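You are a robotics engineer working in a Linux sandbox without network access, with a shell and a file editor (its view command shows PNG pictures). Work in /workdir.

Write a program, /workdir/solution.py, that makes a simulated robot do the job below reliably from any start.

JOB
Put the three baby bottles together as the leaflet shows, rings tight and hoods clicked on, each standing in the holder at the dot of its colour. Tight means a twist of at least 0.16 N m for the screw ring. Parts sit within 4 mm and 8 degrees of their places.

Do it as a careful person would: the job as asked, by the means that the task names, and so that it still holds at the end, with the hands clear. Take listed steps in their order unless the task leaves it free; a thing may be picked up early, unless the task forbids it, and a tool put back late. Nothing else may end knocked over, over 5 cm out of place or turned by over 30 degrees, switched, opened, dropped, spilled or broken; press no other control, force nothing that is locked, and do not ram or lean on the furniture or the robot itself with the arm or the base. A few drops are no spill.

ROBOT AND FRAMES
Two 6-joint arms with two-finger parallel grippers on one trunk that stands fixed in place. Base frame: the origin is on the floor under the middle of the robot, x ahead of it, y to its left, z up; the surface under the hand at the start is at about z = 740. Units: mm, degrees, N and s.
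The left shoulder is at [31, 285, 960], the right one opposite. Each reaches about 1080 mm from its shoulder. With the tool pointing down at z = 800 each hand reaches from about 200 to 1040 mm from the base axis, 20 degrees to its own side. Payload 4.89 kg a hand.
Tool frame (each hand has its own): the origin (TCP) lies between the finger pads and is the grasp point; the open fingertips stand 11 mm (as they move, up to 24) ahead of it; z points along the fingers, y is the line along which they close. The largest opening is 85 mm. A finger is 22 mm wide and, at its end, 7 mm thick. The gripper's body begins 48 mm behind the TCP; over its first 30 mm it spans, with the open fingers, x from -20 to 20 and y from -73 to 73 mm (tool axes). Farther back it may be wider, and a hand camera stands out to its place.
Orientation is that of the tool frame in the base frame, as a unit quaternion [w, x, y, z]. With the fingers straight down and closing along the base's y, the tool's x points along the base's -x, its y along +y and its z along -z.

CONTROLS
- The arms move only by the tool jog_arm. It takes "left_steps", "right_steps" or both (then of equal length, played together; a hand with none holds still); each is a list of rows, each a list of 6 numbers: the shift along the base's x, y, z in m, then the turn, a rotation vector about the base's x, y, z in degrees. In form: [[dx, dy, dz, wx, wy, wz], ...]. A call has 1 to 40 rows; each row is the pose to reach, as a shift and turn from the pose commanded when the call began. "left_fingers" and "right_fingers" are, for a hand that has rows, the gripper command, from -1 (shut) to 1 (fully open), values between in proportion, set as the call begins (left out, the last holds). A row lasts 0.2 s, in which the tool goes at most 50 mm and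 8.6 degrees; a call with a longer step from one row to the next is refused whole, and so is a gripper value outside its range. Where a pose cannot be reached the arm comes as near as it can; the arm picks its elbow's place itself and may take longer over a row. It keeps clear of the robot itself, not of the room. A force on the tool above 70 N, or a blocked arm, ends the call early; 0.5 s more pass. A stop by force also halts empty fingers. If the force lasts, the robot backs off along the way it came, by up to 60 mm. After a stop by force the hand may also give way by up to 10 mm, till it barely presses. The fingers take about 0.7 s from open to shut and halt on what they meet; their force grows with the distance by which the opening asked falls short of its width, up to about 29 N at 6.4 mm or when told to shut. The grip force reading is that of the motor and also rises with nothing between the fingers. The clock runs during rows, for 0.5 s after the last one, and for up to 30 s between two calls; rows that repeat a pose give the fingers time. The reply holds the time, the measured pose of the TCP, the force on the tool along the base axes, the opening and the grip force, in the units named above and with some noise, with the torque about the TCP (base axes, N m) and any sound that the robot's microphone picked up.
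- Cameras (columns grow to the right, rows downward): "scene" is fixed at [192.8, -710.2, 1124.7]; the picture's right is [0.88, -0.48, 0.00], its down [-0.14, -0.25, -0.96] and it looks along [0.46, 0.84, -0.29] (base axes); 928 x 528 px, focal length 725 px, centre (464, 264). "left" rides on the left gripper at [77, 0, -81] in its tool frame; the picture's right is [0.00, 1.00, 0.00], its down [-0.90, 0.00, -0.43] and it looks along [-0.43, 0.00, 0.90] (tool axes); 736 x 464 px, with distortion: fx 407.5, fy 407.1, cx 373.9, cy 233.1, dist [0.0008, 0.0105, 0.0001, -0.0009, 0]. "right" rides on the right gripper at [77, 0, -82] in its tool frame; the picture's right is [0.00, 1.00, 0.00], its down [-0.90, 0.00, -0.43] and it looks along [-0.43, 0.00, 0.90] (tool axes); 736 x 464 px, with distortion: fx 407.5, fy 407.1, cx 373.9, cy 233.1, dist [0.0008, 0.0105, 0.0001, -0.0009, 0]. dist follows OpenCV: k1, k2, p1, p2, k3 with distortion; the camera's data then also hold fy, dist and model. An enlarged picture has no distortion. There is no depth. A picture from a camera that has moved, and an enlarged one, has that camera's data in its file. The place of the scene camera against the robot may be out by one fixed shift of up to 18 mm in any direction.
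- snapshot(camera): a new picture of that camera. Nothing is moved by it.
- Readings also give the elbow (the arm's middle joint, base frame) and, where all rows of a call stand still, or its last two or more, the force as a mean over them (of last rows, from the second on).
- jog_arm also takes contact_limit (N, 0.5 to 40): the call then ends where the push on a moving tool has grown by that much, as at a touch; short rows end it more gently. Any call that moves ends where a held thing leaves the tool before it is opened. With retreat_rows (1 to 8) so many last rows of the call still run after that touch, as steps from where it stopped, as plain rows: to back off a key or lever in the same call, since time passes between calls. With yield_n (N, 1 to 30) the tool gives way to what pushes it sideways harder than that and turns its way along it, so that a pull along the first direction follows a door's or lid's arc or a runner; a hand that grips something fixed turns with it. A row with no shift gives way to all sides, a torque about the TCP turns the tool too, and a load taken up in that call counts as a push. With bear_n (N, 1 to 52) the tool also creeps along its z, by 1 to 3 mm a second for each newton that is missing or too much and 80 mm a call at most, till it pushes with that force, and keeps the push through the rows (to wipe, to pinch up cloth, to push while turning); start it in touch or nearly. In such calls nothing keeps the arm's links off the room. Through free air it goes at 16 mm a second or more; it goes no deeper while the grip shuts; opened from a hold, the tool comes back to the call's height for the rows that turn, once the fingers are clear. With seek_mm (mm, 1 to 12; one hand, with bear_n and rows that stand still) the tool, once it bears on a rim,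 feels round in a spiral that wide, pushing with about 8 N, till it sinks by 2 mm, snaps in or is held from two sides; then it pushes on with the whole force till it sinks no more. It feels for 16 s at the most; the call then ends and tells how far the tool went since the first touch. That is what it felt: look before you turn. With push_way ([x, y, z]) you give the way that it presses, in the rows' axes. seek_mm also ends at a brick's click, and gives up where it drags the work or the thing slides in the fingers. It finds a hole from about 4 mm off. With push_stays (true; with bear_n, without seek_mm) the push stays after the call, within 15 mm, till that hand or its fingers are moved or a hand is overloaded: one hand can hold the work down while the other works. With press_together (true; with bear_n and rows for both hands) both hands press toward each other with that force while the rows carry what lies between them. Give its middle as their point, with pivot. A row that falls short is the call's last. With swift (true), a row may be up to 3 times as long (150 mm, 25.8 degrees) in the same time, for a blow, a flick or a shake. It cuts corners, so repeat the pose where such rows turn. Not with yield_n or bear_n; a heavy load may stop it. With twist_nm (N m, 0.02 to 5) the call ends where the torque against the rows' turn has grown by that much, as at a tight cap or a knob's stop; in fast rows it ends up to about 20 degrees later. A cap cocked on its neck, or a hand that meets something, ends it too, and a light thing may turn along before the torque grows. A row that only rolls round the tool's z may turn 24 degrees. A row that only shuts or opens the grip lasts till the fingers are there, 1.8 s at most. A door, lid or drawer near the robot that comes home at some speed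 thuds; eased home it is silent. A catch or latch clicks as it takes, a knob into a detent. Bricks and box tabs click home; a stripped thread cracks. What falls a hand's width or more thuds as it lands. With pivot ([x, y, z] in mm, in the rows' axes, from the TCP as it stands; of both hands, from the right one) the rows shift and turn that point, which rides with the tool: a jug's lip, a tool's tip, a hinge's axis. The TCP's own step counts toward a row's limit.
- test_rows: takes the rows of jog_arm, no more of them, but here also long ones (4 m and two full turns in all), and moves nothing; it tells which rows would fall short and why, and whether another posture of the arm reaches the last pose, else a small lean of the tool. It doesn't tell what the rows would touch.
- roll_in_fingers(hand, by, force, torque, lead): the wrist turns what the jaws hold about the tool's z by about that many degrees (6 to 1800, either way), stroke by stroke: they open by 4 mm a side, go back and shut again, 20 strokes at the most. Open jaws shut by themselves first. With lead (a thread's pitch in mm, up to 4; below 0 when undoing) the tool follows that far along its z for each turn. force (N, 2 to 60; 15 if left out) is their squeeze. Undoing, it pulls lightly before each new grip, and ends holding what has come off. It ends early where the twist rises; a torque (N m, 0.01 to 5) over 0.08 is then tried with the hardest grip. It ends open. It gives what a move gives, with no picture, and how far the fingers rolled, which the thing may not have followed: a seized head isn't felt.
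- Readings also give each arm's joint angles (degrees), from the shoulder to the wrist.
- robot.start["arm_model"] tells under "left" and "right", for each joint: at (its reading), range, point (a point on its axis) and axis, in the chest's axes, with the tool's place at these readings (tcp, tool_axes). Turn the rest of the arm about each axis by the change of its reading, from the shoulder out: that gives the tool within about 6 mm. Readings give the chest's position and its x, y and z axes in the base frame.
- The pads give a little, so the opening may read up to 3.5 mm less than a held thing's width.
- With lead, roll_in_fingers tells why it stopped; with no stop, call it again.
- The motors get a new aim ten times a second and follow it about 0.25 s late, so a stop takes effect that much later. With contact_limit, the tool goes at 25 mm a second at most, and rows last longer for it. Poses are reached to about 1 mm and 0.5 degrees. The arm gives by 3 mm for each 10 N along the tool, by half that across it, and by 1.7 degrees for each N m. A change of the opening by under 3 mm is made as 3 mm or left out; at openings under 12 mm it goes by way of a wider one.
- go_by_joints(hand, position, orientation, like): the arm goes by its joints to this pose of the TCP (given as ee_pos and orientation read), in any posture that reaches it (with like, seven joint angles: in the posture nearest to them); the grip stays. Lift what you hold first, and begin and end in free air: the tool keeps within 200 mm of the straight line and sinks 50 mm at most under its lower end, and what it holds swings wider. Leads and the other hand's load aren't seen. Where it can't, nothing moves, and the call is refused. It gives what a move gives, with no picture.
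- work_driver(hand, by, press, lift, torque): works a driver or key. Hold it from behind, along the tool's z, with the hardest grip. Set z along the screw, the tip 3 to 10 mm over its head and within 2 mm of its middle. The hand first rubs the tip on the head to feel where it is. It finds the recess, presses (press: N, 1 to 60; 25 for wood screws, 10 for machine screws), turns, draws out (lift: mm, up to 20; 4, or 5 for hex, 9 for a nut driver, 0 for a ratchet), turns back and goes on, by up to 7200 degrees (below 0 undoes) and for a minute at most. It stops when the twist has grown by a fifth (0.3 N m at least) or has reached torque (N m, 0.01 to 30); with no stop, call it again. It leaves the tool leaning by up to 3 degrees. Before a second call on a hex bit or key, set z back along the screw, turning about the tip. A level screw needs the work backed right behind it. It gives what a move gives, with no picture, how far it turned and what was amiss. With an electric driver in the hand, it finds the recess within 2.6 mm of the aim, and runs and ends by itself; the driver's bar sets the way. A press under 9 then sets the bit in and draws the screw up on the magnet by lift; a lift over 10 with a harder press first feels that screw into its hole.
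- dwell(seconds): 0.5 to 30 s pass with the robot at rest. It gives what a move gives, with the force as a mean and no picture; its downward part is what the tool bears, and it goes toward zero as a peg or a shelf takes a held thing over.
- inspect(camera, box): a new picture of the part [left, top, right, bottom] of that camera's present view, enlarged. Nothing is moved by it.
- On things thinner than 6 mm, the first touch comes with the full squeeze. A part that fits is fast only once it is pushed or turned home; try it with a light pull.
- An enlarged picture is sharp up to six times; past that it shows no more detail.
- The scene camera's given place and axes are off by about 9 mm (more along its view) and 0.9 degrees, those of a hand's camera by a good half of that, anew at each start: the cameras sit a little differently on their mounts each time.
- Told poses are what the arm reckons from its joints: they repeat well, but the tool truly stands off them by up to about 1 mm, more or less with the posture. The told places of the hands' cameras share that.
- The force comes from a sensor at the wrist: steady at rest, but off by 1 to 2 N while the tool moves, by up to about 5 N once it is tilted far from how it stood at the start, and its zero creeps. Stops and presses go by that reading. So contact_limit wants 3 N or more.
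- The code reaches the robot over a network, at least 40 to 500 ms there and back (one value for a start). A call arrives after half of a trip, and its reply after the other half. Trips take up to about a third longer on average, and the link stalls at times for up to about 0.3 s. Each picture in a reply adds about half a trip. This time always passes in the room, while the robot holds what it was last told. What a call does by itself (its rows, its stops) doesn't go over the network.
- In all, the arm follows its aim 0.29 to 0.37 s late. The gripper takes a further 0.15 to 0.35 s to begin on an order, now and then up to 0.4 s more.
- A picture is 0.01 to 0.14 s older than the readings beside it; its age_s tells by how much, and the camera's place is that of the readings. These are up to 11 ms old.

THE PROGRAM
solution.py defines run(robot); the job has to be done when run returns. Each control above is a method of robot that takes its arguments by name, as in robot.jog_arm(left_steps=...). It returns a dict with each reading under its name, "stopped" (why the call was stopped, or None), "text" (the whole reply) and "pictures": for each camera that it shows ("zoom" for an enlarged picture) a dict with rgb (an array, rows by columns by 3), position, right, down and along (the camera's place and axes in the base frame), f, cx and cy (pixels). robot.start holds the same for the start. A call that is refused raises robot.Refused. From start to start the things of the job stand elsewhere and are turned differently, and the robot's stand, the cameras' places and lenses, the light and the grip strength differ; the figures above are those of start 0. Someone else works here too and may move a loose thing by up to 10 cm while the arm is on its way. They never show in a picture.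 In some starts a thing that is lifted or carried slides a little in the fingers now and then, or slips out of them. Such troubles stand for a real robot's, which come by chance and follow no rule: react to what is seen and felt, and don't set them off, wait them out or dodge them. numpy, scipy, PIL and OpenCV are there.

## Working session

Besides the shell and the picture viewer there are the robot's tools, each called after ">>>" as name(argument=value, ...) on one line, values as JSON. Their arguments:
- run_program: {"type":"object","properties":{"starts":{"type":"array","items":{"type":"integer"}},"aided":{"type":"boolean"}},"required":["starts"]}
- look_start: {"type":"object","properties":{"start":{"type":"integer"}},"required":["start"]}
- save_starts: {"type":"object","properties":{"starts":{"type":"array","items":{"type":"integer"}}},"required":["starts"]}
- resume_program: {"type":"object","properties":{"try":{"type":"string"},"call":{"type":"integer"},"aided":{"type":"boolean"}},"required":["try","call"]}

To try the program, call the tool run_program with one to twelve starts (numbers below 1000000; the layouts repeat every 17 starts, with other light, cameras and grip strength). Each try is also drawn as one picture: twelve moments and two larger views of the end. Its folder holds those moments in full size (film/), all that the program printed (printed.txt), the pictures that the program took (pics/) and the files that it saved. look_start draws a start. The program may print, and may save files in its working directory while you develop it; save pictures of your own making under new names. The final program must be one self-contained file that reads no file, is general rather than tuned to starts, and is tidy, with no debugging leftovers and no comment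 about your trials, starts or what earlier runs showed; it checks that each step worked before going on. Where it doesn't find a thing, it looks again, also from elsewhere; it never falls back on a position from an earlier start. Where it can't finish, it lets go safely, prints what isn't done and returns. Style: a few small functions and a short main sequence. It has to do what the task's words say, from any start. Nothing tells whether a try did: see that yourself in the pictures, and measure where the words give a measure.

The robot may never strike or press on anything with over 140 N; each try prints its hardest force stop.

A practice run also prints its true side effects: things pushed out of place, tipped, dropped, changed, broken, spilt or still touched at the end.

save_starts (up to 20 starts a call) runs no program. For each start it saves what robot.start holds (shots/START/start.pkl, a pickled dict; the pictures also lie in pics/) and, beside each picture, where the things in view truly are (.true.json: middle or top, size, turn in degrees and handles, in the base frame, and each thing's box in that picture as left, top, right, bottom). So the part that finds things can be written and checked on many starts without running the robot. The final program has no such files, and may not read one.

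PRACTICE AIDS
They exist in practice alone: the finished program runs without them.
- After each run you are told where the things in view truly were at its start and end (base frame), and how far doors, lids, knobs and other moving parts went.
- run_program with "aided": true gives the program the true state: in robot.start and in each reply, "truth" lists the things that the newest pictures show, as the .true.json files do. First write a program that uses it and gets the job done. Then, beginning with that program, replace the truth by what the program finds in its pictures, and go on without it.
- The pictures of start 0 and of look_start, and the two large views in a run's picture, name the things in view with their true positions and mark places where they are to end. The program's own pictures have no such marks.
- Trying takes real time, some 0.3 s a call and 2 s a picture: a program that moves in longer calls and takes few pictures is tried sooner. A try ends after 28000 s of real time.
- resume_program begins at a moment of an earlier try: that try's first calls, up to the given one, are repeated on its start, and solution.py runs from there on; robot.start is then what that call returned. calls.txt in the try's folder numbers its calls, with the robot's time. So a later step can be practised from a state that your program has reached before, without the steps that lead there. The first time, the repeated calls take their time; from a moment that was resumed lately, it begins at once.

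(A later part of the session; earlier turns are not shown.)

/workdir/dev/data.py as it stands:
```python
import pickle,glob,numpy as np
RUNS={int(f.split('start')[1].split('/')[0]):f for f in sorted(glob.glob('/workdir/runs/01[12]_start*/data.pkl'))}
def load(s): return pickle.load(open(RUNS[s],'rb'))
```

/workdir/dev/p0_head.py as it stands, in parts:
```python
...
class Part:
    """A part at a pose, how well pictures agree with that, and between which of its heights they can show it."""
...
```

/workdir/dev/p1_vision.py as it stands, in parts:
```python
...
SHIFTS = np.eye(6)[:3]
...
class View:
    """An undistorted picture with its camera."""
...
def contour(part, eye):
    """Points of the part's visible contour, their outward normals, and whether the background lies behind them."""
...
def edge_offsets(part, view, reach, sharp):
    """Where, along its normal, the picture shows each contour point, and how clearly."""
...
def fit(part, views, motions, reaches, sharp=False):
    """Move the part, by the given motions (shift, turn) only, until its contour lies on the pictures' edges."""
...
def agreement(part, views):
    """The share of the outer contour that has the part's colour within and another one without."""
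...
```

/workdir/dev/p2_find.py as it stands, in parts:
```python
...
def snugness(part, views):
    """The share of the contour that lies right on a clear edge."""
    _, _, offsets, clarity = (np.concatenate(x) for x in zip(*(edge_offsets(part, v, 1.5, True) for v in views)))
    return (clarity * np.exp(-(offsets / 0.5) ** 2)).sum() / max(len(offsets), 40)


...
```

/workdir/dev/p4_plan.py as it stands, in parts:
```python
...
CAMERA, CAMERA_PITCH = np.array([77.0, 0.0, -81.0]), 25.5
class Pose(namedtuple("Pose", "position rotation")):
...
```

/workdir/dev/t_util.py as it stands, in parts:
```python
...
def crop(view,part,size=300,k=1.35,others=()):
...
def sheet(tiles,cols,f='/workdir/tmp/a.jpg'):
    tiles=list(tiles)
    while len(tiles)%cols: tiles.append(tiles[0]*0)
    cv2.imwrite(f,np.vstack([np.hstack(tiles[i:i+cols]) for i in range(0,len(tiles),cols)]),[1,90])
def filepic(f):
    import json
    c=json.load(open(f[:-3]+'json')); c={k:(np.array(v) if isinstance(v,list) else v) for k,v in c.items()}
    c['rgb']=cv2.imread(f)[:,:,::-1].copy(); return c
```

```bash
cd /workdir; cat > dev/t_runs.py <<'E'
exec(open('/workdir/dev/t_util.py').read())
import re,os
CAMAX=np.array([[0,1,0],[-.9026,0,-.4305],[-.4305,0,.9026]])
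def runpics(run):
    calls=[int(l.split()[0]) for l in open(f'/workdir/runs/{run}/calls.txt') if 'inspect' in l or 'snapshot' in l]
    fs=sorted([f for f in glob.glob(f'/workdir/runs/{run}/pics/*.png') if not os.path.basename(f).startswith('000')],key=lambda f:int(os.path.basename(f).split('_')[0]))
    return dict(zip(calls,fs))
def mounts(run):
    m=re.findall(r'mount \[(.*?)\] white \[(.*?)\]',open(f'/workdir/runs/{run}/printed.txt').read())
    return {h:(np.array(a.split(),float),np.array(b.split(),float)/100) for h,(a,b) in zip(('right','left'),m)}
def runview(run,call,hand):
    pic=filepic(runpics(run)[call]); R=np.array([pic['right'],pic['down'],pic['along']]).T@CAMAX
    return View(pic,Pose(pic['position']-R@CAMERA,R),*mounts(run)[hand])
E
cat > tmp/t.py <<'E'
exec(open('/workdir/dev/t_runs.py').read())
T=[]
pcs=runpics('015_start5'); print([c for c in pcs if 100<c<170])
for c in [c for c in pcs if 152<c<=160]:
    v=runview('015_start5',c,'left'); p=Part('bottle','yellow',np.array([802.,113,750]))
    p=fit(p,[v],SHIFTS[1:2],(2,1.5,1),True); T.append(crop(v,p,560,1.05))
v=runview('015_start8',380,'right'); p=Part('bottle','teal',np.array([691.,237,756]))
T.append(crop(v,p,560,1.05))
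p=replace(p,shows=(30,61)); print(len(contour(p,v.position)[0]),agreement(p,[v]),snugness(p,[v]),v.position)
m=[np.r_[v.tool[1][:,1],0,0,0]]
for q in (p,fit(p,[v],m,(6,4))):
    q=fit(q,[v],m,(2.5,1.5,1,1),True); print(q.foot,q.score,snugness(q,[v]))
print(edge_offsets(q,v,1.5,True)[2:])
sheet(T,3)
E
python3 tmp/t.py
```

```text
[104, 107, 110, 120, 130, 133, 136, 146, 157, 160, 165, 168]
47 0.7175529706991379 0.18439116961099272 [480.49 249.18 821.47]
[690.99 236.81 756.  ] 0.7317827505488239 0.1997813988644973
[690.99 236.81 756.  ] 0.7317827505488239 0.19986297008324005
(array([-1.38, -1.38, -1.25,  1.08, -1.38, -1.25, -1.25, -1.25, -1.12, -1.28, -1.5 ,  0.72, -1.5 , -1.5 , -1.5 ,  1.5 , -1.  ,  0.43, -1.5 , -1.5 , -1.29, -1.32, -1.35, -1.5 , -1.41, -1.35, -1.32,
       -1.5 , -1.5 , -1.5 , -1.44, -1.45, -1.48, -1.38, -1.38, -1.38, -1.5 , -0.01, -0.01, -0.02, -0.03, -0.05, -0.06,  0.04,  0.07,  0.03, -0.52]), array([0.8 , 0.59, 0.26, 1.  , 0.28, 0.31, 0.3 , 0.24, 0.31, 0.58, 0.31, 0.68, 0.81, 0.38, 0.  , 0.  , 0.  , 0.  , 0.  , 0.4 , 0.63, 0.76, 0.57, 1.  , 1.  , 1.  , 1.  , 1.  , 1.  , 1.  , 1.  , 1.  ,
       1.  , 1.  , 1.  , 1.  , 0.01, 1.  , 1.  , 1.  , 1.  , 1.  , 1.  , 1.  , 1.  , 1.  , 1.  ]))
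```

View /workdir/tmp/a.jpg

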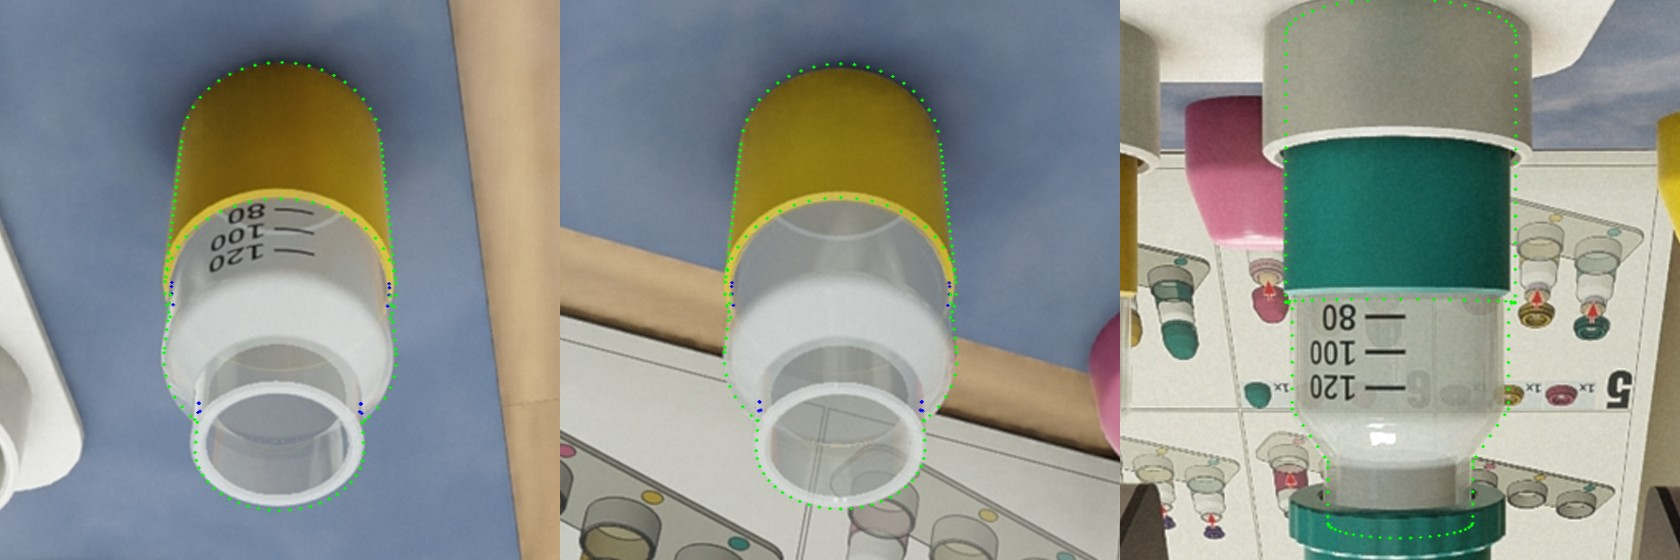

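```bash
cd /workdir; ls; ls dev; wc -l dev/p*.py dev/dbg.py; cat dev/p0_head.py dev/p1_*.py
```

```text
dev
pics
runs
shots
solution.py
start0
tmp
build.sh
collect.py
data.py
dbg.py
ed.py
lib0.py
mont.py
p0_head.py
p1_vision.py
p2_find.py
p3_room.py
p4_plan.py
p5_robot.py
p6_job.py
t_cal.py
t_outline.py
t_plan.py
t_room.py
t_runs.py
t_study.py
t_survey.py
t_util.py
vis0.py
  148 dev/p0_head.py
  204 dev/p1_vision.py
  181 dev/p2_find.py
  124 dev/p3_room.py
  243 dev/p4_plan.py
  150 dev/p5_robot.py
  454 dev/p6_job.py
   90 dev/dbg.py
 1594 total
"""Assemble three baby bottles in their holder: bottles, vents, teats, screw rings, hoods.

Lengths are in mm and angles in degrees. A pose is a position and a rotation matrix in the base frame.
"""
import itertools
from collections import Counter, namedtuple
from contextlib import suppress
from dataclasses import dataclass, field, replace
from functools import lru_cache

import cv2
import numpy as np
from scipy.optimize import least_squares
from scipy.spatial.distance import cdist
from scipy.spatial.transform import Rotation

UP = np.array([0.0, 0.0, 1.0])
DOWN = np.diag([-1.0, 1.0, -1.0])
TABLE_Z, MAT_Z, PLATE_Z = 740.0, 750.0, 756.0
COLOURS = ("teal", "yellow", "pink")
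HANDS = ("left", "right")

# Every part is round. Its outline is a list of (height over its foot, radius).
OUTLINES = {
    "bottle": [(0, 0), (0, 26), (60, 26), (60, 24.5), (84, 24.5), (96, 16.5), (110, 16.5), (110, 0)],
    "vent": [(0, 0), (0, 13.3), (14, 13.3), (14, 17), (15.9, 17), (15.9, 9.3), (18.7, 9.3), (20, 8), (20, 0)],
    "teat": [(0, 0), (0, 17), (2.1, 17), (2.1, 12.8), (12.5, 12.6), (15, 11.2), (22.3, 4.9), (27, 4.7),
             (31.6, 5.8), (35, 4.5), (36, 3), (36, 0)],
    "ring": [(0, 19), (0, 24.9), (9.2, 24.9), (9.2, 21.5), (17, 21.5), (18, 20.5), (18, 14.3), (17, 13.4),
             (15.6, 13.4), (15.6, 19), (0, 19)],
    "hood": [(0, 0), (0, 25), (22, 25), (42, 17), (45, 13.4), (45, 0)],
}
SLEEVE_TOP = 60


class Trouble(Exception):
    """A step did not go as planned."""


def unit(v):
    return v / np.maximum(np.linalg.norm(v, axis=-1, keepdims=True), 1e-9)


def turn(axis, degrees):
    return Rotation.from_rotvec(np.multiply(axis, degrees), degrees=True).as_matrix()


def heading(degrees):
    return np.array([np.cos(np.radians(degrees)), np.sin(np.radians(degrees)), 0.0])


def bearing(v):
    return np.degrees(np.arctan2(v[1], v[0]))


def angle_between(a, b):
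    return np.degrees(np.arccos(np.clip(unit(a) @ unit(b), -1, 1)))


def wrap(degrees):
    return (degrees + 180) % 360 - 180


def swing(axis):
    """The shortest rotation that takes the vertical to this axis."""
    side = np.cross(UP, axis)
    return turn(unit(side) if side.any() else heading(0), angle_between(UP, axis))


@lru_cache(None)
def distance_table(kind):
    """Signed distance to the outline, in half-millimetre cells from 40 mm under the foot on."""
    solid = np.zeros((400, 301), np.uint8)
    outline = np.array(OUTLINES[kind], float)
    for side in (-1, 1):
        corners = np.c_[150 + 2 * side * outline[:, 1], 80 + 2 * outline[:, 0]]
        cv2.fillPoly(solid, [np.round(corners).astype(np.int32)], 1)
    outside, inside = (cv2.distanceTransform(m, cv2.DIST_L2, 0) for m in (1 - solid, solid))
    return (outside - np.maximum(inside - 1, 0))[:, 150:] / 2


@dataclass(eq=False)
class Part:
    """A part at a pose, how well pictures agree with that, and between which of its heights they can show it."""
    kind: str
    colour: str
    foot: np.ndarray
    axis: np.ndarray = field(default_factory=UP.copy)
    score: float = 0.0
    shows: tuple = (-np.inf, np.inf)

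    def __str__(self):
        return self.kind if self.kind in ("vent", "teat") else f"{self.colour} {self.kind}"

    @property
    def height(self):
        return max(h for h, _ in OUTLINES[self.kind])

    @property
    def radius(self):
        return max(r for _, r in OUTLINES[self.kind])

    @property
    def middle(self):
        return self.at(self.height / 2)

    @property
    def size(self):
        return np.hypot(self.radius, self.height / 2)

    @property
    def tilt(self):
        return angle_between(self.axis, UP)

    def at(self, height):
        return self.foot + height * self.axis

    def moved(self, shift, rotation=np.eye(3), about=0.0):
        return replace(self, foot=rotation @ (self.foot - about) + about + shift, axis=rotation @ self.axis)

    def surface(self):
        """Points on the circles of the outline."""
        spokes = np.array([heading(a) for a in range(0, 360, 20)]) @ swing(self.axis).T
        return np.vstack([self.at(h) + r * spokes for h, r in OUTLINES[self.kind] if r])

    def distance(self, points):
        offset = points - self.foot
        height = offset @ self.axis
        radius = np.sqrt(np.maximum((offset * offset).sum(-1) - height ** 2, 0))
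        h, r = np.clip(height, -40, 159), np.minimum(radius, 75)
        table = distance_table(self.kind)
        return table[(2 * h + 80.5).astype(int), (2 * r + 0.5).astype(int)] + np.hypot(height - h, radius - r)


# ---------------------------------------------------------------- the gripper's shape, in the tool's axes

def fingertip(gap):
    """How far the fingertips stand ahead of the TCP at this opening."""
    return np.sqrt(57.15 ** 2 - (gap / 2 - 4.9) ** 2) - 32.4


def finger_sections(gap):
    """Corners of the cross sections of both fingers, from the tip to the palm."""
    tip, inner = fingertip(gap), gap / 2
    cuts = [(11, inner, inner + 7, tip), (11, inner, inner + 13, tip - 37), (19.5, inner, inner + 32, tip - 50),
            (20, 0, 62 + gap / 8, -66), (20, 0, 62 + gap / 8, -92)]
    finger = np.array([[(x, near, z), (x, far, z), (-x, far, z), (-x, near, z)] for x, near, far, z in cuts])
    return finger, finger * [1, -1, 1]


# ---------------------------------------------------------------- pictures

# A tint is a wedge of hues in the plane (log R/G, log B/G), and how far inside it a colour counts in full.
TINTS = {"teal": (150, 215, 0.16), "yellow": (-125, -71, 0.1), "pink": (-15, 44, 0.12),
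         "purple": (44, 105, 0.08), "tan": (-84, -58, 0.13), "blue": (95, 160, 0.04), "wood": (-80, -35, 0.06)}
MAP_CORNER, MAP_SIZE = np.array([300, -550]), (900, 1350)
SHIFTS = np.eye(6)[:3]
ANY_MOTION = np.eye(6)


class View:
    """An undistorted picture with its camera."""

    def __init__(self, picture, tool, mount=np.zeros(6), white=np.zeros(2)):
        self.tool, self.told = tool, picture
        self.focal = np.array([picture["f"], picture.get("fy", picture["f"])])
        self.centre = np.array([picture["cx"], picture["cy"]])
        rgb = np.ascontiguousarray(picture["rgb"])
        if "dist" in picture:
            matrix = np.vstack([np.c_[np.diag(self.focal), self.centre], [0, 0, 1]])
            rgb = cv2.undistort(rgb, matrix, np.array(picture["dist"], float))
        red, green, blue = cv2.split(np.log(cv2.GaussianBlur(rgb.astype(np.float32), (0, 0), 0.9) + 8))
        self.light = (red + green + blue) / 3
        self.chroma = np.dstack([red - green, blue - green]) - white.astype(np.float32)
        self.open = np.zeros(self.light.shape, np.uint8)
        self.open[3:-3, 3:-3] = 1
        self.remount(mount)

    def remount(self, mount):
        """Correct the told camera by a shift and a turn in the tool's axes."""
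        rotation = self.tool[1]
        self.position = self.told["position"] + rotation @ mount[:3]
        self.axes = np.array([self.told[k] for k in ("right", "down", "along")]) @ turn(rotation @ mount[3:], 1).T

    def project(self, points):
        local = (points - self.position) @ self.axes.T
        return self.centre + self.focal * local[..., :2] / np.maximum(local[..., 2:], 1)

    def on_level(self, pixels, z):
        rays = np.insert((pixels - self.centre) / self.focal, 2, 1, axis=-1) @ self.axes
        return self.position + rays * (z - self.position[2]) / rays[..., 2:]

    def sample(self, image, points):
        """Values of an image at a two-dimensional array of points in the room."""
        return cv2.remap(image, self.project(points).astype(np.float32), None, cv2.INTER_LINEAR)

    def from_above(self, image, z):
        """The image as a map of the level z: one cell a millimetre from MAP_CORNER on, columns along x."""
        camera = np.vstack([np.c_[np.diag(self.focal), self.centre], [0, 0, 1]]) @ self.axes
        mapping = np.c_[camera[:, :2], camera @ ([*MAP_CORNER, z] - self.position)]
        return cv2.warpPerspective(image, mapping, MAP_SIZE, flags=cv2.INTER_LINEAR | cv2.WARP_INVERSE_MAP)

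    def sees(self, points):
        return self.sample(self.open, np.reshape(points, (-1, 1, 3)))[:, 0] > 0

    def block(self, points):
        """Leave out what the convex hull of these points covers."""
        points = points[(points - self.position) @ self.axes[2] > 5]
        if len(points) > 2:
            hull = cv2.convexHull(np.clip(self.project(points), -9999, 9999).astype(np.int32))
            cv2.fillConvexPoly(self.open, hull, 0)

    def block_fingers(self, gap):
        position, rotation = self.tool
        for finger in finger_sections(gap):
            for piece in np.hstack([finger[:-1], finger[1:]]):
                self.block(position + (piece + np.sign(piece - piece.mean(0))) @ rotation.T)


def tint(chroma, name):
    """How much, from 0 to 1, these chroma values are of the named colour."""
    if name == "white":
        return np.clip(2.2 - np.linalg.norm(chroma, axis=-1) / 0.11, 0, 1)
    low, high, full = TINTS[name]
    inside = np.minimum(chroma @ heading(low + 90)[:2], chroma @ heading(high - 90)[:2])
    return np.clip(inside / full, 0, 1)


def blobs(view, mask, least):
    """Middles and areas of the patches of a mask."""
    mask = cv2.morphologyEx(mask.astype(np.uint8) & view.open, cv2.MORPH_OPEN, np.ones((3, 3)))
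    _, _, stats, middles = cv2.connectedComponentsWithStats(mask)
    return [(m, s[4]) for m, s in zip(middles[1:], stats[1:]) if s[4] >= least]


# ---------------------------------------------------------------- fitting outlines to pictures

@lru_cache(None)
def mesh(kind):
    """Corner circles of the outline and the mantles between them: heights, radii, normals and spacing."""
    outline = np.array(OUTLINES[kind], float)
    steps = np.diff(outline, axis=0)
    normals = unit(np.c_[-steps[:, 1], steps[:, 0]])
    angles = np.radians(np.arange(0, 360, 7.5))
    circles = [(i, a) for i in range(1, len(steps)) for a in angles[::2 if outline[i, 1] < 10 else 1]]
    mantles = [(i, f) for i, step in enumerate(steps) if abs(step[0]) > 1.5
               for n in [int(np.ceil(np.hypot(*step) / 3))] for f in (np.arange(n) + 0.5) / n]
    return outline, steps, normals, np.array(circles), np.reshape(mantles, (-1, 2))


def contour(part, eye):
    """Points of the part's visible contour, their outward normals, and whether the background lies behind them."""
    outline, steps, normals, circles, mantles = mesh(part.kind)
    frame = swing(part.axis)
    ex, ey, ez = (eye - part.foot) @ frame
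    reach, towards = np.hypot(ex, ey) + 1e-6, np.arctan2(ey, ex)

    corner, angle = circles[:, 0].astype(int), circles[:, 1]
    h, r = outline[corner].T
    sight = np.c_[ez - h, reach * np.cos(angle) - r]
    below, above = (normals[corner - 1] * sight).sum(1) > 0, (normals[corner] * sight).sum(1) > 0
    painted = (part.kind == "bottle") & (corner == 2) & below
    keep = (below != above) | painted
    outward = np.where(painted[:, None], [1, 0], normals[corner - 1] + normals[corner])
    rows = [np.c_[h, r, angle, outward, 0 * h, 0 * h, 0 * h + 1, painted][keep]]

    piece = mantles[:, 0].astype(int)
    h, r = (outline[piece] + mantles[:, 1:] * steps[piece]).T
    cosine = (r - normals[piece, 0] * (ez - h) / normals[piece, 1]) / reach
    for side in (-1, 1):
        angle = side * np.arccos(np.clip(cosine, -1, 1))
        rows.append(np.c_[h, r, angle, normals[piece], steps[piece], 0 * h, 0 * h][abs(cosine) < 1])

    h, r, angle, out_h, out_r, run_h, run_r, run_round, painted = np.vstack(rows).T[:, :, None]
    spoke = np.c_[np.cos(angle + towards), np.sin(angle + towards), 0 * angle] @ frame.T
    points = part.foot + h * part.axis + r * spoke
    rays = unit(points - eye)
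    normal = unit(np.cross(run_h * part.axis + run_r * spoke + run_round * np.cross(part.axis, spoke), rays))
    normal *= np.sign((normal * (out_h * part.axis + out_r * spoke)).sum(1, keepdims=True))
    depth = np.linspace(-2, 2, 51) * part.size
    solid = part.distance((points + 1.2 * normal)[:, None] + depth[:, None] * rays[:, None]) <= 0
    painted = painted[:, 0] > 0
    visible = (~solid[:, :25].any(1) | painted) & (h[:, 0] > part.shows[0]) & (h[:, 0] < part.shows[1])
    return points[visible], normal[visible], (~solid.any(1) | painted)[visible]


def cross_sections(part, view, offsets):
    """Colours across the contour: points, normals, outer flags, the part's own tint and the raw channels."""
    points, normals, outer = contour(part, view.position)
    lines = points[:, None] + offsets[:, None] * normals[:, None]
    seen = view.sample(view.open, lines[:, [0, len(offsets) // 2, -1]]).all(1)
    if not seen.any():
        return None
    lines, points = lines[seen], points[seen]
    chroma, light = view.sample(view.chroma, lines), view.sample(view.light, lines)
    own = tint(chroma, part.colour)
    if part.kind == "bottle":
        clear = (points - part.foot) @ part.axis > SLEEVE_TOP + 0.1
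        own[clear] = tint(chroma[clear], "white")
    return points, normals[seen], outer[seen], own, np.dstack([chroma, light])


def edge_offsets(part, view, reach, sharp):
    """Where, along its normal, the picture shows each contour point, and how clearly."""
    offsets = np.linspace(-1.5, 1.5, 37) * reach
    sections = cross_sections(part, view, offsets)
    if sections is None:
        return np.zeros((0, 3)), np.zeros((0, 3)), np.zeros(0), np.zeros(0)
    points, normals, outer, own, channels = sections
    span = np.subtract.outer(np.arange(37), np.arange(6, 31))
    step = np.sign(span) * np.exp(-(span / (2.5 if sharp else 6.0)) ** 2)
    step /= np.abs(step).sum(0) / 2
    strength = np.maximum(-own @ step, 0)
    if sharp:
        change = np.linalg.norm(np.einsum("nsc,st->ntc", channels, step) * [1, 1, 0.6], axis=-1)
        strength = change * (1 + 2 * strength)
    else:
        strength *= outer[:, None]
    best = np.clip((strength * (1 - 0.4 * np.linspace(-1, 1, 25) ** 2)).argmax(1), 1, 23)
    left, peak, right = (strength[np.arange(len(best)), best + k] for k in (-1, 0, 1))
    between = np.clip((left - right) / np.minimum(2 * (left - 2 * peak + right), -1e-6), -1, 1)
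    return points, normals, (best - 12 + between) * reach / 12, np.minimum(peak / (0.25 if sharp else 0.6), 1) ** 2


def fit(part, views, motions, reaches, sharp=False):
    """Move the part, by the given motions (shift, turn) only, until its contour lies on the pictures' edges."""
    motions = np.asarray(motions)
    for reach in reaches:
        found = [edge_offsets(part, view, reach, sharp) for view in views]
        points, normals, offsets, clarity = (np.concatenate(x) for x in zip(*found))
        slopes = np.c_[normals, np.cross(points - part.middle, normals) / part.size] @ motions.T
        change = np.zeros(len(motions))
        for tolerance in (1, 0.5, 0.25, 0.15):
            weights = clarity / (1 + ((offsets - slopes @ change) / (tolerance * reach)) ** 2)
            weighted = slopes.T * weights
            change = np.linalg.solve(weighted @ slopes + 0.05 * np.eye(len(motions)), weighted @ offsets)
        motion = change @ motions
        part = part.moved(motion[:3], turn(np.degrees(motion[3:]), 1 / part.size), part.middle)
    return replace(part, score=agreement(part, views))


def agreement(part, views):
    """The share of the outer contour that has the part's colour within and another one without."""
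    hits = total = 0
    for view in views:
        margin = 0.8 + 1.3 * np.linalg.norm(part.middle - view.position) / view.focal[0]
        sections = cross_sections(part, view, np.array([-4 - margin, -margin, 0, margin, 1.5 * margin]))
        if sections is not None:
            own = sections[3][sections[2]]
            hits += np.clip(2 * (own[:, :2] - own[:, 3:].min(1, keepdims=True)), 0, [0.7, 1]).max(1).sum()
            total += len(own)
    return hits / max(total, 30)
```

```bash
cd /workdir; cat dev/p2_*.py dev/p3_*.py
```

```text
# ---------------------------------------------------------------- finding the holder

CUP_PITCH, CUP_DEPTH, DOT_TO_CUP = 86.0, 28.0, 45.0
Dot = namedtuple("Dot", "colour place white")


@dataclass
class Holder:
    """The middle dot, the bearing from the dots to the cups, and the colours in their order along the row."""
    dot: np.ndarray
    back: float
    order: tuple

    def dot_of(self, colour):
        return self.dot + (self.order.index(colour) - 1) * CUP_PITCH * heading(self.back + 90)

    def cup_of(self, colour):
        return self.dot_of(colour) + DOT_TO_CUP * heading(self.back)

    def distance(self, points):
        local = (points - self.cup_of(self.order[1])) @ turn(UP, self.back)
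        plate = box_distance(local - [-10, 0, -3], [48, 131, 3])
        return np.minimum(plate, box_distance(local, [30, CUP_PITCH + 30, CUP_DEPTH]))


def box_distance(points, half):
    excess = np.abs(points) - half
    return np.linalg.norm(np.maximum(excess, 0), axis=-1) + np.minimum(excess.max(-1), 0)


def find_dots(view):
    """For each colour, the round spots of a dot's size that have more of it than all their surroundings."""
    chroma = view.from_above(view.chroma, PLATE_Z)
    seen = cv2.erode(view.from_above(view.open, PLATE_Z), np.ones((25, 25)), borderValue=0)
    cells = np.dstack(np.meshgrid(np.arange(-12, 13), np.arange(-12, 13)))
    spread = np.linalg.norm(cells, axis=-1)
    rim = abs(spread - 11.5) < 0.5
    found = {colour: [] for colour in COLOURS}
    for colour, hue in zip(COLOURS, (178, -82, 24)):
        amount = (chroma @ heading(hue)[:2]).astype(np.float32)
        around = cv2.dilate(cv2.GaussianBlur(amount, (0, 0), 1.5), rim.astype(np.uint8))
        contrast = (cv2.GaussianBlur(amount, (0, 0), 4) - around) * seen
        for row, column in np.argwhere((contrast > 0.03) & (contrast == cv2.dilate(contrast, np.ones((15, 15))))):
            patch = chroma[row - 12:row + 13, column - 12:column + 13]
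            white = np.median(patch[rim], axis=0)
            own = np.median(patch[spread < 5], axis=0) - white
            share = np.clip(4 * (patch - white) @ own / (own @ own + 1e-9) - 0.9, 0, 1) * (spread < 11.5)
            if abs(wrap(bearing(own) - hue)) > 20 or not 185 < share.sum() < 320 or np.linalg.norm(white) > 0.3:
                continue
            narrow, wide = np.linalg.eigvalsh(np.cov(cells.reshape(-1, 2).T, aweights=share.ravel()))
            if narrow > 0.8 * wide:
                middle = np.average(cells.reshape(-1, 2), 0, share.ravel()) + (column, row)
                found[colour].append(Dot(colour, np.r_[MAP_CORNER + middle, PLATE_Z], white))
    return found


def find_holder(view):
    """The holder, if the picture shows three dots in an even row with the white plate on one side only."""
    for dots in itertools.product(*find_dots(view).values()):
        for a, b, c in itertools.permutations(dots):
            row = c.place - a.place
            if abs(np.linalg.norm(row) - 2 * CUP_PITCH) > 9 or np.linalg.norm(a.place + row / 2 - b.place) > 3:
                continue
            between = b.place + np.outer([-0.3, -0.25, -0.2, 0.2, 0.25, 0.3], row)
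            lines = np.array([between + step * heading(bearing(row) - 90) for step in (0, 18, -22)])
            plate, behind, before = np.dstack([view.sample(view.chroma, lines), view.sample(view.light, lines)])
            like, unlike = (np.median(np.linalg.norm(side - plate, axis=1)) for side in (behind, before))
            if view.sees(lines).all() and unlike > max(0.25, 1.5 * like):
                middle = (a.place + b.place + c.place) / 3
                return Holder(middle, bearing(row) - 90, (a.colour, b.colour, c.colour))
    return None


def solve_mount(sightings, holder):
    """The camera's error on its mount, and the holder, that make all sightings (view, colour, pixel) agree."""
    def placed(x):
        return replace(holder, dot=holder.dot + [x[6], x[7], 0], back=holder.back + x[8])

    def misses(x):
        for view in {view for view, _, _ in sightings}:
            view.remount(x[:6])
        offsets = [view.on_level(pixel, PLATE_Z) - placed(x).dot_of(colour) for view, colour, pixel in sightings]
        return np.r_[np.array(offsets)[:, :2].ravel(), 0.03 * x[:3], 0.3 * x[3:6]]

    x = least_squares(misses, np.zeros(9), loss="soft_l1", f_scale=0.4, x_scale=[5, 5, 5, 1, 1, 1, 5, 5, 1]).x
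    return x[:6], placed(x)


# ---------------------------------------------------------------- finding the loose parts

AXES = [-UP] + [unit(heading(a) + rise * UP) for rise in (0, 1.2, -1.2) for a in range(0, 360, 45 if rise == 0 else 90)]


def candidates(views, colour):
    """Places on the table near which something of this colour shows."""
    spots = []
    for view in views:
        for pixel, area in blobs(view, tint(view.chroma, colour) > 0.6, 60):
            place = view.on_level(pixel, MAT_Z + 15)
            depth = (place - view.position) @ view.axes[2]
            if depth > 0 and area * (depth / view.focal[0]) ** 2 > 200:
                spots.append(place)
    spots = np.reshape(spots, (-1, 3))
    spots = spots[(abs(spots[:, :2] - MAP_CORNER - np.divide(MAP_SIZE, 2)) < np.divide(MAP_SIZE, 2)).all(1)]
    places = []
    while len(spots):
        near = np.linalg.norm(spots[:, None] - spots, axis=-1) < 18
        group = near[near.sum(1).argmax()]
        places.append(spots[group].mean(0))
        spots = spots[~group]
    return [place for place in places if shown(views, place, colour)]


def shown(views, place, colour):
    """Whether at least two pictures, and most of those that see the place, have the colour close to it."""
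    around = place + np.array([[heading(a) * r for a in range(0, 360, 30)] for r in (5, 12, 19)])
    votes = [(tint(v.sample(v.chroma, around), colour) > 0.5).mean() > 0.1 for v in views if v.sees(place)[0]]
    return sum(votes) >= max(2, 0.6 * len(votes))


def laid(kind, colour, place, axis):
    """A part that rests with this axis so that its coloured bulk is over the place."""
    part = Part(kind, colour, place, axis)
    part = part.moved(-axis * min(part.height, SLEEVE_TOP) / 2)
    return part.moved(UP * (MAT_Z - 3 - part.surface()[:, 2].min()))


def best_pose(kind, colour, place, views, axes):
    """The best fitting pose of such a part on the table near the place, starting from each of the axes."""
    views = [view for view in views if view.sees(place)[0]]
    tries = [fit(laid(kind, colour, place, axis), views, SHIFTS[:2], (14, 8)) for axis in axes]
    tries = [fit(part, views, ANY_MOTION, (7, 5, 4, 3)) for part in sorted(tries, key=lambda p: -p.score)[:4]]
    tries = [part for part in tries if TABLE_Z - 9 < part.surface()[:, 2].min() < MAT_Z + 40]
    return max(tries, key=lambda p: p.score, default=Part(kind, colour, place))


def find_parts(views, wanted):
    """The poses of as many of the wanted (kind, colour) pairs as the pictures show."""
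    wanted, found = list(wanted), []
    places = {colour: candidates(views, colour) for colour in {colour for _, colour in wanted}}
    for axes, least in (([UP], 0.72), ([UP] + AXES, 0.45)):
        fits = [best_pose(kind, colour, place, views, axes) for kind, colour in sorted(set(wanted))
                for place in places[colour] if all(part.distance(place) > 6 for part in found)]
        for part in sorted(fits, key=lambda p: -p.score):
            apart = all(other.distance(part.surface()).min() > -4 and
                        np.linalg.norm(other.middle - part.middle) > 15 for other in found)
            if part.score > least and apart and (part.kind, part.colour) in wanted:
                wanted.remove((part.kind, part.colour))
                found.append(fit(part, views, ANY_MOTION, (4, 3, 3, 2, 2), sharp=True))
    return found


def snugness(part, views):
    """The share of the contour that lies right on a clear edge."""
    _, _, offsets, clarity = (np.concatenate(x) for x in zip(*(edge_offsets(part, v, 1.5, True) for v in views)))
    return (clarity * np.exp(-(offsets / 0.5) ** 2)).sum() / max(len(offsets), 40)


def cone(axis, leans):
    """Directions round an axis, about 15 degrees apart, at each of these angles to it."""
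    return [swing(axis) @ turn(heading(a), lean) @ UP
            for lean in leans for a in np.linspace(0, 360, max(1, int(lean / 2.6)), endpoint=False)]


def snuggest(parts, views, count):
    return sorted(parts, key=lambda part: -snugness(part, views) - 0.3 * part.score)[:count]


def study(part, views):
    """The exact pose, from close-up pictures, of a part that is roughly known."""
    part = fit(part, views, SHIFTS[:2], (12, 8))
    axes = cone(UP if part.tilt < 40 else part.axis, (0, 15, 30) if part.kind == "teat" else (0, 18)) + [part.axis]
    if part.kind in ("ring", "vent", "hood"):
        axes += [-UP] if part.tilt < 40 else [-axis for axis in axes]
    bulk = min(part.height / 2, 10) if part.kind == "teat" else part.height / 2
    tries = [replace(part, foot=part.at(bulk) - bulk * axis, axis=axis) for axis in axes]
    tries = [fit(fit(p, views, SHIFTS, (6, 4)), views, SHIFTS, (3, 2), sharp=True) for p in tries]
    tries = [fit(p, views, ANY_MOTION, (3, 2, 2, 1.5), sharp=True) for p in snuggest(tries, views, 5)]
    return fit(snuggest(tries, views, 1)[0], views, ANY_MOTION, (1.5, 1, 1, 1), sharp=True)


# ---------------------------------------------------------------- the room

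LEAFLET_WIDTH, LEAFLET_HEIGHT, LEAFLET_DEPTH, LEAFLET_LEAN = 420, 265, 205, 30
# The order of the leaflet's steps, and how high each part's foot sits in the finished bottle.
SEATS = {"bottle": 756.0, "vent": 852.0, "teat": 868.0, "ring": 856.0, "hood": 865.0}
OWN_COLOUR = {"vent": "purple", "teat": "tan"}


def table_map(views, colour, z):
    """The mean and the greatest amount of a colour that the pictures show at each cell of the level z."""
    seen = np.array([view.from_above(view.open, z) for view in views])
    amounts = seen * [view.from_above(tint(view.chroma, colour).astype(np.float32), z) for view in views]
    return (amounts.sum(0) / np.maximum(seen.sum(0), 1)).astype(np.float32), amounts.max(0)


def find_mat(views):
    """Middle, turn and half size of the blue mat."""
    blue = cv2.morphologyEx((table_map(views, "blue", MAT_Z)[0] > 0.45).astype(np.uint8), cv2.MORPH_OPEN, np.ones((9, 9)))
    outlines = cv2.findContours(blue, cv2.RETR_EXTERNAL, cv2.CHAIN_APPROX_SIMPLE)[0]
    if not outlines:
        return None
    middle, size, angle = cv2.minAreaRect(max(outlines, key=cv2.contourArea))
    return np.r_[MAP_CORNER + middle, TABLE_Z], turn(UP, angle), np.r_[np.array(size) / 2 - 2, MAT_Z - TABLE_Z]


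def find_leaflet(views, beyond):
    """Middle and turn of the edge on which the leaflet stands, further ahead than the given x."""
    white, best = table_map(views, "white", TABLE_Z)[0], (0.4, None)
    white[:, :max(0, int(beyond - MAP_CORNER[0]))] = 1
    cells = np.dstack(np.meshgrid(np.arange(-70, 71), np.arange(-250, 251)))
    for angle in np.arange(-12, 12.1, 0.75):
        depth, side = cells @ heading(angle)[:2], abs(cells @ heading(angle + 90)[:2]) - LEAFLET_WIDTH / 2
        strip, front = (abs(depth - 6) < 5) & (side < 25), (abs(depth + 6) < 5) & (side < 0)
        pattern = (strip * -np.sign(side) - front) / front.sum()
        _, match, _, corner = cv2.minMaxLoc(cv2.matchTemplate(white, pattern.astype(np.float32), cv2.TM_CCORR))
        if match > best[0]:
            best = match, (np.r_[MAP_CORNER + corner + (70, 250), TABLE_Z], turn(UP, angle))
    return best[1]


def leaflet_distance(points, foot, rotation):
    """Distance from the leaflet's leaning sheet, its struts and base, and from the wall and its sill behind."""
    depth, side, height = ((points - foot) @ rotation).T
    front, beside = np.c_[-depth, height] @ heading(LEAFLET_LEAN)[:2], abs(side) - LEAFLET_WIDTH / 2
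    sheet = np.max([front, -front - 25, beside, height - LEAFLET_HEIGHT], axis=0)
    struts = np.max([front, beside + 40, height - LEAFLET_HEIGHT], axis=0)
    wall = foot[0] + LEAFLET_DEPTH - points[:, 0]
    sill = np.maximum(wall - 65, abs(points[:, 2] - 1210) - 20)
    return np.min([sheet, struts, np.max([front, beside, height], axis=0), wall, sill], axis=0)


class Room:
    """What is known of the table and the things on it."""

    def __init__(self):
        self.holder = self.mat = self.leaflet = self.bare = None
        self.loose = []
        self.built = {colour: [] for colour in COLOURS}
        self.finished = set()

    def map_out(self, views):
        self.mat, self.leaflet = find_mat(views), find_leaflet(views, self.holder.dot[0] + 60)
        if self.mat is None or self.leaflet is None:
            raise Trouble("the mat or the leaflet is not in the pictures")
        wood = (table_map(views, "wood", TABLE_Z)[1] > 0.5).astype(np.uint8)
        self.bare = cv2.distanceTransform(cv2.morphologyEx(wood, cv2.MORPH_CLOSE, np.ones((5, 5))), cv2.DIST_L2, 3)

    def seat(self, kind, colour):
        """A part where it belongs in the bottle of this colour."""
        part = Part(kind, OWN_COLOUR.get(kind, colour), self.holder.cup_of(colour) + UP * (SEATS[kind] - PLATE_Z))
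        return replace(part, shows=(CUP_DEPTH + 2, SLEEVE_TOP + 1)) if kind == "bottle" else part

    def fitted(self, without=()):
        return [self.seat(kind, colour) for colour in COLOURS if colour not in without for kind in self.built[colour]]

    def missing(self):
        return [(kind, OWN_COLOUR.get(kind, colour)) for kind in SEATS for colour in COLOURS
                if kind not in self.built[colour]]

    def off_mat(self, place):
        """How far a place lies outside the mat's edge; below zero on the mat."""
        middle, rotation, half = self.mat
        return box_distance(((place - middle) @ rotation)[..., :2], half[:2])

    def distance(self, points, without=()):
        """Distance of points from all but the given parts and colours' bottles. The table may be neared more."""
        gaps = [points[:, 2] - TABLE_Z + 2.5]
        if self.holder:
            gaps.append(self.holder.distance(points))
        if self.mat and self.leaflet:
            middle, rotation, half = self.mat
            gaps += [box_distance((points - middle) @ rotation, half) + 2.5, leaflet_distance(points, *self.leaflet)]
        low, high = points.min(0) - 130, points.max(0) + 130
        gaps += [part.distance(points) for part in self.loose + self.fitted(without)
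                 if part not in without and (part.foot > low).all() and (part.foot < high).all()]
        return np.min(gaps, axis=0)

    def free_spots(self, part, radius):
        """Flat places with room for a part, the roomiest and most central first."""
        middle, rotation, half = self.mat
        grid = np.array(list(itertools.product(*(np.arange(-h - 160, h + 160, 20) for h in half[:2]), [0])))
        places = middle + grid @ rotation.T
        places = places[(places[:, :2] > MAP_CORNER + 80).all(1) & (places[:, :2] < MAP_CORNER + MAP_SIZE).all(1)]
        outside, (column, row) = self.off_mat(places), (places[:, :2] - MAP_CORNER).astype(int).T
        places[outside < 0, 2] = MAT_Z
        room = self.side_room(places, part)
        flat = (outside < -radius - 4) | (self.bare[row, column] > radius + 25)
        far = np.linalg.norm(places - (2 * middle + part.foot) / 3, axis=1)
        merit = np.minimum(room - radius, 55) - 0.06 * far - 12 * (outside > 0)
        spots = []
        for index in np.argsort(-merit):
            if flat[index] and room[index] > radius + 18 and all(np.linalg.norm(places[index] - s) > 50 for s in spots):
                spots.append(places[index])
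        return spots

    def side_room(self, places, without):
        """Distance along the table from each place to the nearest thing."""
        rooms = [self.holder.distance(places), ((self.leaflet[0] - places) @ self.leaflet[1])[:, 0]]
        for part in self.loose:
            if part is not without:
                rooms.append(cdist(places[:, :2], part.surface()[:, :2]).min(1) - part.radius * (part.distance(places) < 12))
        return np.min(rooms, axis=0)
```

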